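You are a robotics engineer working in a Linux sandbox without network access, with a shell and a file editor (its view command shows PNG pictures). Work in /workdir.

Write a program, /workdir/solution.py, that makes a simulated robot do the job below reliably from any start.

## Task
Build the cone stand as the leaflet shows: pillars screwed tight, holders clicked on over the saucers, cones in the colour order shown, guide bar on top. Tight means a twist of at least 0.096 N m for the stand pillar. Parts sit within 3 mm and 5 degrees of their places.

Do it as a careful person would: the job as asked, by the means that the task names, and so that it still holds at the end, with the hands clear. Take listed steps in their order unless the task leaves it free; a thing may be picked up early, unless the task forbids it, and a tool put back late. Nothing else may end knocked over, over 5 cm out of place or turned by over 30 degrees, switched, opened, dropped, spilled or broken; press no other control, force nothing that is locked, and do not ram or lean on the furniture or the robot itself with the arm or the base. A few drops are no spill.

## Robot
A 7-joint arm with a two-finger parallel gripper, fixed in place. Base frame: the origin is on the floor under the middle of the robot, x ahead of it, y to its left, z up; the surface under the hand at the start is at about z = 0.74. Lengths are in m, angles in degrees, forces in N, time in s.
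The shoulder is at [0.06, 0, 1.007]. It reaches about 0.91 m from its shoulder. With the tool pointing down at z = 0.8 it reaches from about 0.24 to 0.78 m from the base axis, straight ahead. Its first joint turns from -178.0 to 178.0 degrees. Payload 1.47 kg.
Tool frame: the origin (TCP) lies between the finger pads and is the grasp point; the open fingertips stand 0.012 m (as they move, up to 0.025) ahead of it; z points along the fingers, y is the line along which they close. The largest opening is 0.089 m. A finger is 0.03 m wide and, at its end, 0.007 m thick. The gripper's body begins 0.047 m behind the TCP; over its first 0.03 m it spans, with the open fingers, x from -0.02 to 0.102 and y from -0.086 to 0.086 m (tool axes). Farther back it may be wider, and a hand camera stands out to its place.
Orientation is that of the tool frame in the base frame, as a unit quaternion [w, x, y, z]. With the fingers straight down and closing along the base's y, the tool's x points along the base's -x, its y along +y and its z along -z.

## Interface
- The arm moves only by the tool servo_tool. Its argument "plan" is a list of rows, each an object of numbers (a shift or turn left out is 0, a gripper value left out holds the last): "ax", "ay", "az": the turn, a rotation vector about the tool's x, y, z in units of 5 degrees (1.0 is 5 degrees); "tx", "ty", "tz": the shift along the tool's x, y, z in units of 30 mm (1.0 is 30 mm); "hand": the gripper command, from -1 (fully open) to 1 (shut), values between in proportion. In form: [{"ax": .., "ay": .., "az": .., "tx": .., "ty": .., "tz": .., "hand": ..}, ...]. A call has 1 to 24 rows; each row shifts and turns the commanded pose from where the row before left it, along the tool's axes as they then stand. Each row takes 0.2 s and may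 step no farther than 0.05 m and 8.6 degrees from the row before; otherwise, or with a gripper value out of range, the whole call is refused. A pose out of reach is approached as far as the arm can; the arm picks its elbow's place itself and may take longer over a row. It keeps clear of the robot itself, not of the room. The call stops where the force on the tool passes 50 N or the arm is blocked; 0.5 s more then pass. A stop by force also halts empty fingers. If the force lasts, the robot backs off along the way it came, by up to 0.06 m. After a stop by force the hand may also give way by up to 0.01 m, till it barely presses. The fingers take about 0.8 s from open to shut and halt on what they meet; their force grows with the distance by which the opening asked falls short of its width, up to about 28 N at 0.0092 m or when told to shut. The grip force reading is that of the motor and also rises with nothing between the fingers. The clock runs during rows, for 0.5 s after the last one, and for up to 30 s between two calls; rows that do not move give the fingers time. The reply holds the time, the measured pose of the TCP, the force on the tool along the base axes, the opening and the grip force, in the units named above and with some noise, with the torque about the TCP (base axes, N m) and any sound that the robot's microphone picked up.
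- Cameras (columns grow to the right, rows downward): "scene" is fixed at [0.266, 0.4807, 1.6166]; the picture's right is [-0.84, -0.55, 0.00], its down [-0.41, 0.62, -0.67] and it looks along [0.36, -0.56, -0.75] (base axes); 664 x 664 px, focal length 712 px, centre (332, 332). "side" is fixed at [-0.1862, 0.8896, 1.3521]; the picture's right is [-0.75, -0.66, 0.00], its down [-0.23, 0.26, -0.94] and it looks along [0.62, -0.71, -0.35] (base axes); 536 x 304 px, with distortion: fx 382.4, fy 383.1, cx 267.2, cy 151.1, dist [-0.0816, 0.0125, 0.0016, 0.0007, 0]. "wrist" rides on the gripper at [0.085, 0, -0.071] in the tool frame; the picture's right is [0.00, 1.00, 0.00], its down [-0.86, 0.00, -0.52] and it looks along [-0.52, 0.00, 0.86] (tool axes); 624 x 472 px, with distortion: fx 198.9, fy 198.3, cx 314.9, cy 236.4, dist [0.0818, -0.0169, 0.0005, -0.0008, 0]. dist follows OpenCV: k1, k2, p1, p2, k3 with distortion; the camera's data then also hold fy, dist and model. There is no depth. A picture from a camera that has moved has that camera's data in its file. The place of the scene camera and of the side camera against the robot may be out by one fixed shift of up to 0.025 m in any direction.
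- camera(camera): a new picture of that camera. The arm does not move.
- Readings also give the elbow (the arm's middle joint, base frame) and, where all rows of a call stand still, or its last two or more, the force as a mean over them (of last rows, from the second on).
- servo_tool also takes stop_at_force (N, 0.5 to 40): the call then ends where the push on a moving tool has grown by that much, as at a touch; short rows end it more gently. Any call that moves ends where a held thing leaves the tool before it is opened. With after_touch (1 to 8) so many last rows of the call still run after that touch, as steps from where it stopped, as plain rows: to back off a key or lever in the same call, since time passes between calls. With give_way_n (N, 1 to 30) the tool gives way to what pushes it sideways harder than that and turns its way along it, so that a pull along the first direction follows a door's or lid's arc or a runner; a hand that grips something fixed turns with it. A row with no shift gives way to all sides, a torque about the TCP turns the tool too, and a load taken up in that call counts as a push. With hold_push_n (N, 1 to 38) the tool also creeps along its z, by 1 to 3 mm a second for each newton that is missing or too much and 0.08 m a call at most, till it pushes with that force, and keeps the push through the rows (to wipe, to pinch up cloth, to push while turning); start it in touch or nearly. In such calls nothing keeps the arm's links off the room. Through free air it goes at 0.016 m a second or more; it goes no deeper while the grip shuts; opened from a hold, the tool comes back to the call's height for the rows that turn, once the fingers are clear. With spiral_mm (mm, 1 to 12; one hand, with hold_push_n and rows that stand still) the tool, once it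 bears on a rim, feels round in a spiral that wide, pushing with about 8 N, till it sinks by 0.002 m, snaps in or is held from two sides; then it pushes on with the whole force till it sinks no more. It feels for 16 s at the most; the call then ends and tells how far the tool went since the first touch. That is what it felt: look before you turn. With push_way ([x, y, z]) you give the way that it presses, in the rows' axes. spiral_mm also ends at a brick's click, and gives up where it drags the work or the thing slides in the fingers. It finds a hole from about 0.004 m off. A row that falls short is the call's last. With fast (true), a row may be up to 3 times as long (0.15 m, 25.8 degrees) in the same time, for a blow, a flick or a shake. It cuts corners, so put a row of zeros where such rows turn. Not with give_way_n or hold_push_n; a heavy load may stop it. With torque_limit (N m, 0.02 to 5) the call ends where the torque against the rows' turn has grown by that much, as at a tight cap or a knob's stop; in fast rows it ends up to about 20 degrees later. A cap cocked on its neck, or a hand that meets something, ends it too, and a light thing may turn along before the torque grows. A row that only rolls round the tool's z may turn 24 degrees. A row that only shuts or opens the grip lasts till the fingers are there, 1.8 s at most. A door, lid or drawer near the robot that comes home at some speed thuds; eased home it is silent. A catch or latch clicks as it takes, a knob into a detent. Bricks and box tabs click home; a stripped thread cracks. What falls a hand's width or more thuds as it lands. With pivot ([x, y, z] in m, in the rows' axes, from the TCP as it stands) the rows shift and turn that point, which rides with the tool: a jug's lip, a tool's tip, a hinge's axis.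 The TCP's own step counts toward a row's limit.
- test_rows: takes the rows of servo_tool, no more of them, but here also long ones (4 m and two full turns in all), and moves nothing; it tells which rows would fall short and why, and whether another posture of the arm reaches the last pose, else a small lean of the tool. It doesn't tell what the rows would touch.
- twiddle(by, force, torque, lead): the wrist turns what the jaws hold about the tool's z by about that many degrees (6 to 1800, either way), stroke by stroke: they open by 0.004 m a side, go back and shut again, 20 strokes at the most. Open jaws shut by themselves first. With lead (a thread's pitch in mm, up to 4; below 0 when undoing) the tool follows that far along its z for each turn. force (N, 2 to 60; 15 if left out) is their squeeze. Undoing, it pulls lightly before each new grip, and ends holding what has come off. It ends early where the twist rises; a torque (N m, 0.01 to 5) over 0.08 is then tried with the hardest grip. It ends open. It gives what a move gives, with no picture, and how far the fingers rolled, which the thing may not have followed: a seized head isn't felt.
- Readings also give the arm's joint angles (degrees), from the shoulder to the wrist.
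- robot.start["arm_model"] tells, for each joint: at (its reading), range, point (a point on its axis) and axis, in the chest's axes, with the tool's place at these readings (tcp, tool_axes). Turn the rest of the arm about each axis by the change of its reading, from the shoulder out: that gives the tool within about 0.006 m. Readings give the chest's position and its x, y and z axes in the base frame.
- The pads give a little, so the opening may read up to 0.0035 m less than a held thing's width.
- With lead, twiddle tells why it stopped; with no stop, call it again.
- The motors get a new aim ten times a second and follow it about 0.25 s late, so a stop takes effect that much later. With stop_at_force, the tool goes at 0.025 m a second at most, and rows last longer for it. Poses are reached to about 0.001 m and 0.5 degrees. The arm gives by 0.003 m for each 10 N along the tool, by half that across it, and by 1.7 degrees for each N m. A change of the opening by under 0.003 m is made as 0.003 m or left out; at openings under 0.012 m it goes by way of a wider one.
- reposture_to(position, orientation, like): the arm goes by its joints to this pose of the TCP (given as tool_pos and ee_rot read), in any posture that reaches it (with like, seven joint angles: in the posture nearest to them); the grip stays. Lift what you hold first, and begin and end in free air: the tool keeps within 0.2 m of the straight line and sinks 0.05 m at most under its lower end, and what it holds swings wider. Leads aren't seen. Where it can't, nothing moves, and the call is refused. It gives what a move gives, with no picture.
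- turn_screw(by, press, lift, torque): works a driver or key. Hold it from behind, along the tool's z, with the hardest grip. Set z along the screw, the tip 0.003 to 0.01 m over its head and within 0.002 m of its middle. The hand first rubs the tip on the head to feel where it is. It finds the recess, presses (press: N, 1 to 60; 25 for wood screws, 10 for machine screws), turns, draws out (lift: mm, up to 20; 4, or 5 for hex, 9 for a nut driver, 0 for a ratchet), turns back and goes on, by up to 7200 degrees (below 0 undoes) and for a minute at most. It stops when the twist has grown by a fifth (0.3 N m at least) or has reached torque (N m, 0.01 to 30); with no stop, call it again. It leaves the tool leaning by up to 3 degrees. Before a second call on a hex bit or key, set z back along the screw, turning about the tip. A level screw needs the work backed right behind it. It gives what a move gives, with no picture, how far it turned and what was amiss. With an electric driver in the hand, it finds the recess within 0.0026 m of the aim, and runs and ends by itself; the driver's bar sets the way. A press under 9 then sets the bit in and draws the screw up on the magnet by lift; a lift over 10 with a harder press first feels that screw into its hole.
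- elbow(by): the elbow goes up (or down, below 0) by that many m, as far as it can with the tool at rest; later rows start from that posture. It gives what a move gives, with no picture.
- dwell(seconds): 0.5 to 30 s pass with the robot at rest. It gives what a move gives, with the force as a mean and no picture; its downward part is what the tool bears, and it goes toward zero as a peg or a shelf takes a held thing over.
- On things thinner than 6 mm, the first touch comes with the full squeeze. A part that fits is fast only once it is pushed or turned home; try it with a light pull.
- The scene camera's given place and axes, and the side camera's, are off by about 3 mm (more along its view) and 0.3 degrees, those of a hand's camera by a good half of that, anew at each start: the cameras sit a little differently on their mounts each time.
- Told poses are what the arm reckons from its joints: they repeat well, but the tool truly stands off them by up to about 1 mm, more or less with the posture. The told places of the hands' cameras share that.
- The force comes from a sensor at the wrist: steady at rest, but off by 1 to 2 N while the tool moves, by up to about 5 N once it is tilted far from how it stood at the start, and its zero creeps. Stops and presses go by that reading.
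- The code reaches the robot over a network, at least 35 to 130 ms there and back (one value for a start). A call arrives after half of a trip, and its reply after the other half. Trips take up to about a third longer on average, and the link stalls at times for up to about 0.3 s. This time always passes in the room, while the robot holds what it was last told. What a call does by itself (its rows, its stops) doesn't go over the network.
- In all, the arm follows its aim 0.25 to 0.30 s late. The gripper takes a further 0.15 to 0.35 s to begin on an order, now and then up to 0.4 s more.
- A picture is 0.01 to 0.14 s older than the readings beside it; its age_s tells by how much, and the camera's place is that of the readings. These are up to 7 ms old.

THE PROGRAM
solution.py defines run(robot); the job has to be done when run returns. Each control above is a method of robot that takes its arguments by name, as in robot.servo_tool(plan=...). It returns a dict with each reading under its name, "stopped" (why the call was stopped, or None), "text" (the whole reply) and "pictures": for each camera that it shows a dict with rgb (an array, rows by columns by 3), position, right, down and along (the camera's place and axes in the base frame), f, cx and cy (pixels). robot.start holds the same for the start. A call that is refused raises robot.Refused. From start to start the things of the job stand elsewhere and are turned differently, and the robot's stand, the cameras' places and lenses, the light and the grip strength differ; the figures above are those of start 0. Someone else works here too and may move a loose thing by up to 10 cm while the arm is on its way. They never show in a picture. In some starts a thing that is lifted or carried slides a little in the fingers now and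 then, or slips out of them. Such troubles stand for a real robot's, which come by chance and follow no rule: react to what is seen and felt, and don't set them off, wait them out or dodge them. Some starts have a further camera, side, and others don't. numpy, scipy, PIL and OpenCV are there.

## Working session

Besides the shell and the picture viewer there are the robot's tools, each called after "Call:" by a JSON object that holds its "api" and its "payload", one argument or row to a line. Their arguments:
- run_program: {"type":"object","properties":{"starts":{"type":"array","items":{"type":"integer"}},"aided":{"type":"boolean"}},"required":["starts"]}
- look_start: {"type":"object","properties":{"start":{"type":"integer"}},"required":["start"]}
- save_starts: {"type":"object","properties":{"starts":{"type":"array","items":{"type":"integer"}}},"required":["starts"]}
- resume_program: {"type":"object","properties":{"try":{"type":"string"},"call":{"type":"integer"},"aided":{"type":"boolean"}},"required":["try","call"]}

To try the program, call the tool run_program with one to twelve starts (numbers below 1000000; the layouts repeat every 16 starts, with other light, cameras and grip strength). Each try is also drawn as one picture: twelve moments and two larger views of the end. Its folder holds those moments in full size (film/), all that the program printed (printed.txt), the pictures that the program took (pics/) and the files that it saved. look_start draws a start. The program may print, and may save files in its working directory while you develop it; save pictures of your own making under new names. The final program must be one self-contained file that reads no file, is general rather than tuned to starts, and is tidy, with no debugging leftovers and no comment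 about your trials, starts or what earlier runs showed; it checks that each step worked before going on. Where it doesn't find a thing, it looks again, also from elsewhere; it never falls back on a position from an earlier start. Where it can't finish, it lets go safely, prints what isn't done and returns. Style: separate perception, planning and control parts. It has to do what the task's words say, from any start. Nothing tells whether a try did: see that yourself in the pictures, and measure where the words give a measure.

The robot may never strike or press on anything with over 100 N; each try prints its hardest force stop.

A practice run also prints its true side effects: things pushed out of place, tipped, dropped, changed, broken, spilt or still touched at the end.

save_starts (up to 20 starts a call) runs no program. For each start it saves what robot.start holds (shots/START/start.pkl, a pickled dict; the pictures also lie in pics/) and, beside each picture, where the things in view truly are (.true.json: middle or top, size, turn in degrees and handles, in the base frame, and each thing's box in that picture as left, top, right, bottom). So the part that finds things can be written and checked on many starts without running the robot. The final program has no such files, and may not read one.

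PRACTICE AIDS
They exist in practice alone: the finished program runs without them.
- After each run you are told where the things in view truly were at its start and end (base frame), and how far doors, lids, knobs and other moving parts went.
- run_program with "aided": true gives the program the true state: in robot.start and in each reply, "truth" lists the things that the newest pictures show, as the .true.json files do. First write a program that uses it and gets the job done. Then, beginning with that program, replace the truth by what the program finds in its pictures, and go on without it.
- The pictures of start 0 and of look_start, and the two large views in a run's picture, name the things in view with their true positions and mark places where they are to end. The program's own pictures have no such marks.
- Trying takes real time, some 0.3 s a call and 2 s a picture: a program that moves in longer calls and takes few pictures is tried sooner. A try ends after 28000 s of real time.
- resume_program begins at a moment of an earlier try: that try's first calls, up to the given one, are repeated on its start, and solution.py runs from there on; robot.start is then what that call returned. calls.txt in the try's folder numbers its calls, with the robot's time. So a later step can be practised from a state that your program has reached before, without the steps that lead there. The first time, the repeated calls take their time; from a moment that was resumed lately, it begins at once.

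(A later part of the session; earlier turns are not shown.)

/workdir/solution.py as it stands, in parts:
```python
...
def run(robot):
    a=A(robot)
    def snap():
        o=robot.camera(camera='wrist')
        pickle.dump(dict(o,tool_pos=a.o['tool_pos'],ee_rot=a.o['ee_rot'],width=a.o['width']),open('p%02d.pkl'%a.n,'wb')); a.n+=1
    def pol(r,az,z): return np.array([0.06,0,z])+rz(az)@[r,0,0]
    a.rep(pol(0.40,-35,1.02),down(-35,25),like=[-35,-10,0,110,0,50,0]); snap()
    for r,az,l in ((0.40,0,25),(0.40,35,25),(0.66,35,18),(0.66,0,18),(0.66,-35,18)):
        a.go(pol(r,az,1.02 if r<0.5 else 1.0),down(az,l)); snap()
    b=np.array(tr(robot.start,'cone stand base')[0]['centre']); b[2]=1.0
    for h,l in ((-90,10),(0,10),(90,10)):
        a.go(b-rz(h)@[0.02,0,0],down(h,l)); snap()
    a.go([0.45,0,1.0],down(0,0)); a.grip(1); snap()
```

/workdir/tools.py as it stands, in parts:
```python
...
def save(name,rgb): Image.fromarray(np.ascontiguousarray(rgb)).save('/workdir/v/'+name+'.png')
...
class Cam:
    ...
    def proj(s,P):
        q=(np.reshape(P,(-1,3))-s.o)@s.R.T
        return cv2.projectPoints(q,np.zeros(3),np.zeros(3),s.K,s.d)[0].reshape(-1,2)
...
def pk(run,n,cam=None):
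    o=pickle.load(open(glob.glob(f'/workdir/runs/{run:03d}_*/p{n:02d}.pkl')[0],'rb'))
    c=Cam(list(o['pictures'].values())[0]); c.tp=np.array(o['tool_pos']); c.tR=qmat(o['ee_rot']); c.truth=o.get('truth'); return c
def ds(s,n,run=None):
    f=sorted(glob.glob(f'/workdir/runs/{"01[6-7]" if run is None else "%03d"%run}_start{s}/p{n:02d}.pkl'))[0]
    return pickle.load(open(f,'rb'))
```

View /workdir/v/a.png

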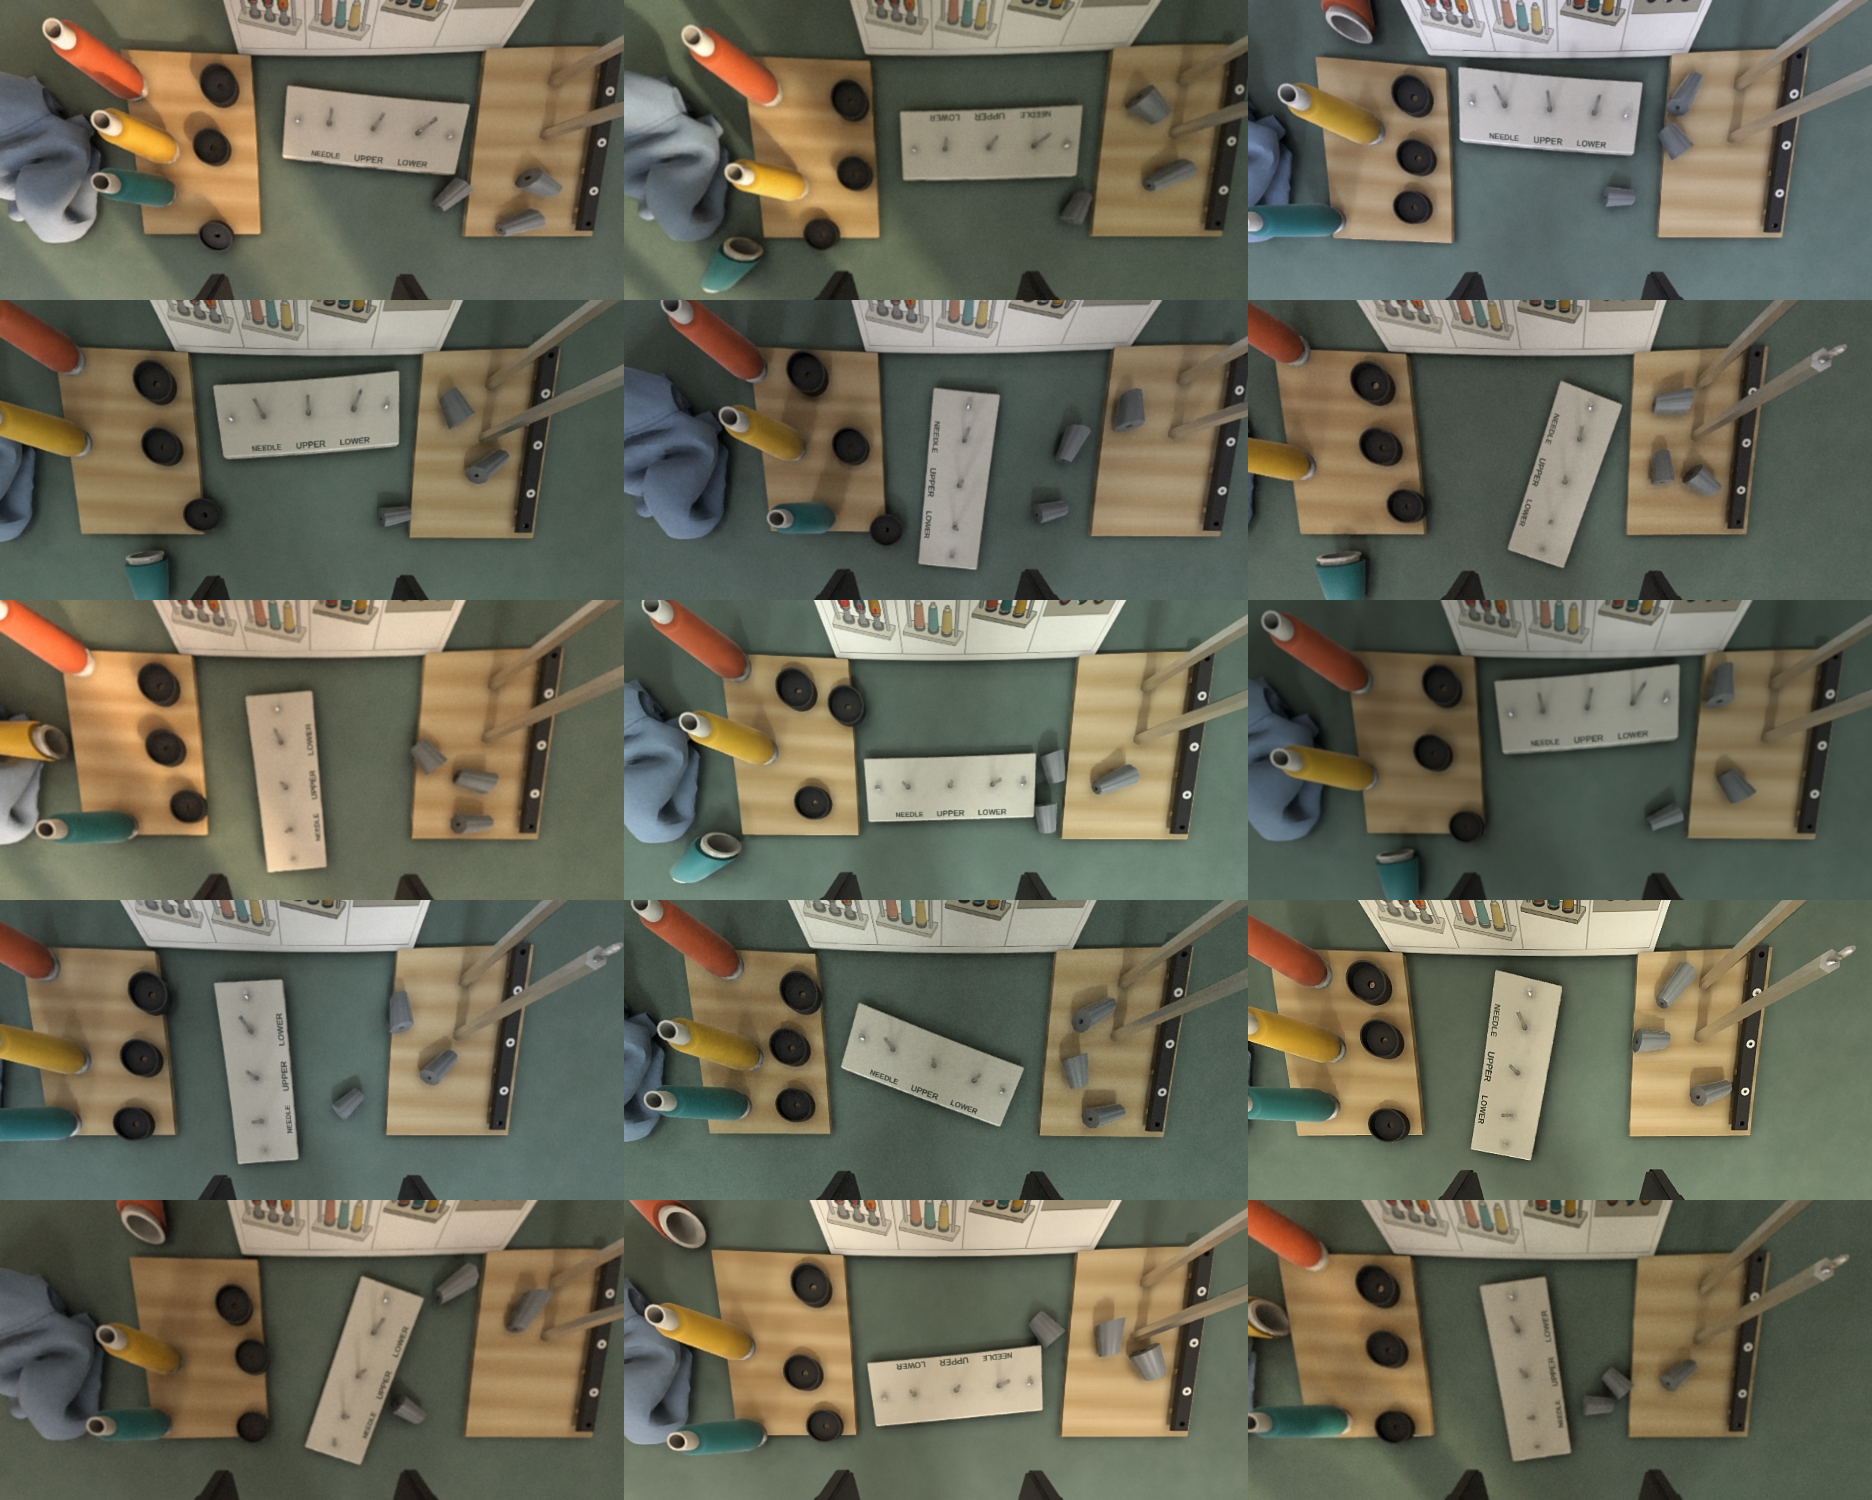

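```bash
cd /workdir; cat > e1.py <<'EOF'
from tools import *
import collections
def feats(rgb):
    L=np.log(cv2.GaussianBlur(rgb.astype(np.float32),(0,0),1.0)+4)
    return np.dstack([L[...,1]-(L[...,0]+L[...,2])/2,L[...,0]-L[...,2],L.mean(2)])
rng=np.random.default_rng(0)
D=collections.defaultdict(list)
for s in range(16):
  row=[]
  for n in range(9):
    o=ds(s,n); c=Cam(o['pictures']['wrist']); F=feats(c.rgb)
    def smp(P):
        P=np.reshape(P,(-1,3)); q=(P-c.o)@c.R.T; P=P[(q[:,2]>0.05)&(np.abs(q[:,0])<1.5*q[:,2])&(np.abs(q[:,1])<1.2*q[:,2])]
        if not len(P): return np.zeros((0,3))
        uv=c.proj(P).round().astype(int); ok=(uv[:,0]>0)&(uv[:,0]<624)&(uv[:,1]>0)&(uv[:,1]<265)
        return F[uv[ok,1],uv[ok,0]]
    up=F[:270].reshape(-1,3); g0=np.percentile(up[:,0],70)
    T=smp(np.c_[rng.uniform(.25,.75,3000),rng.uniform(-.6,.55,3000),np.full(3000,.74)])
    T=T[(T[:,0]>0.08)]
    ref=np.median(T,0); row.append(ref)
    D['table'].append(T[:60]-ref)
    for t in o['truth']:
        ce=np.array(t['centre']); nm=t['name']; a=rng.uniform(0,6.28,12)
        if nm=='cone saucer': P=ce+np.c_[.018*np.cos(a),.018*np.sin(a),0*a]
        elif nm in('cone holder','overlocker cone'): P=ce+rng.normal(0,.004,(12,3))
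        elif nm=='cone stand base':
            y=np.radians(t['yaw']); u=rng.uniform(-.14,.14,30); v=rng.uniform(.02,.05,30); P=np.c_[ce[0]+u*np.cos(y)-v*np.sin(y),ce[1]+u*np.sin(y)+v*np.cos(y),np.full(30,.756)]
        elif 'board' in nm: P=np.c_[ce[0]+rng.uniform(-.14,.14,30),ce[1]+rng.uniform(-.09,.09,30),np.full(30,.749)]; nm='board'
        elif 'pillar' in nm: P=ce+np.c_[0*a,0*a,rng.uniform(-.08,.07,12)]
        elif 'bar' in nm: P=ce+np.c_[rng.uniform(-.12,.12,12),0*a,0*a]
        elif 'shorts' in nm: P=ce+rng.normal(0,.015,(12,3))
        else: continue
        D[nm].append(smp(P)-ref)
  row=np.array(row); print(s,'table g',row[:,0].mean().round(3),row[:,0].std().round(3),'rb',row[:,1].mean().round(3),row[:,1].std().round(3),'y',row[:,2].mean().round(2),row[:,2].std().round(2))
cols=dict(zip(D,[(0,255,0),(255,255,255),(90,90,255),(255,0,0),(255,0,255),(0,255,255),(255,255,0),(255,140,0),(0,120,255)]))
print(cols)
im=np.zeros((700,1600,3),np.uint8); im2=im.copy()
pts=[(k,p) for k in D for p in np.concatenate(D[k])[rng.permutation(len(np.concatenate(D[k])))[:1500]]]
for i in rng.permutation(len(pts)):
    k,p=pts[i]
    cv2.circle(im,(int(600+p[1]*600),int(300-p[0]*900)),1,cols[k],-1); cv2.circle(im2,(int(600+p[1]*600),int(330-p[2]*250)),1,cols[k],-1)
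for x in np.arange(-1,1.7,.2): 
    for m in (im,im2): cv2.putText(m,'%.1f'%x,(int(590+x*600),690),0,.5,(255,255,255))
for y in np.arange(-.4,.35,.1): cv2.putText(im,'%.1f'%y,(0,int(305-y*900)),0,.5,(255,255,255))
for y in np.arange(-1.4,1.3,.2): cv2.putText(im2,'%.1f'%y,(0,int(335-y*250)),0,.5,(255,255,255))
save('a',np.vstack([im,im2]))
EOF
python e1.py
```

```text
0 table g 0.105 0.003 rb 0.097 0.045 y 4.56 0.13
1 table g 0.132 0.007 rb 0.137 0.121 y 4.41 0.04
2 table g 0.138 0.007 rb 0.156 0.107 y 4.53 0.09
3 table g 0.086 0.006 rb -0.063 0.208 y 4.53 0.15
4 table g 0.118 0.006 rb -0.001 0.053 y 4.52 0.05
5 table g 0.101 0.002 rb -0.079 0.008 y 4.33 0.07
6 table g 0.107 0.002 rb -0.019 0.006 y 4.43 0.04
7 table g 0.112 0.003 rb 0.173 0.034 y 4.51 0.07
8 table g 0.14 0.005 rb 0.017 0.119 y 4.74 0.05
9 table g 0.123 0.013 rb 0.043 0.174 y 4.39 0.04
10 table g 0.107 0.002 rb -0.104 0.006 y 4.45 0.07
11 table g 0.137 0.006 rb -0.015 0.021 y 4.51 0.04
12 table g 0.145 0.004 rb 0.091 0.013 y 4.73 0.06
13 table g 0.115 0.002 rb 0.132 0.014 y 4.37 0.08
14 table g 0.121 0.004 rb 0.109 0.029 y 4.61 0.06
15 table g 0.136 0.009 rb 0.17 0.133 y 4.52 0.08
{'table': (0, 255, 0), 'cone stand base': (255, 255, 255), 'cone saucer': (90, 90, 255), 'overlocker cone': (255, 0, 0), 'thread guide bar': (255, 0, 255), 'stand pillar': (0, 255, 255), 'cone holder': (255, 255, 0), 'board': (255, 140, 0), 'blue sample shorts': (0, 120, 255)}
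```

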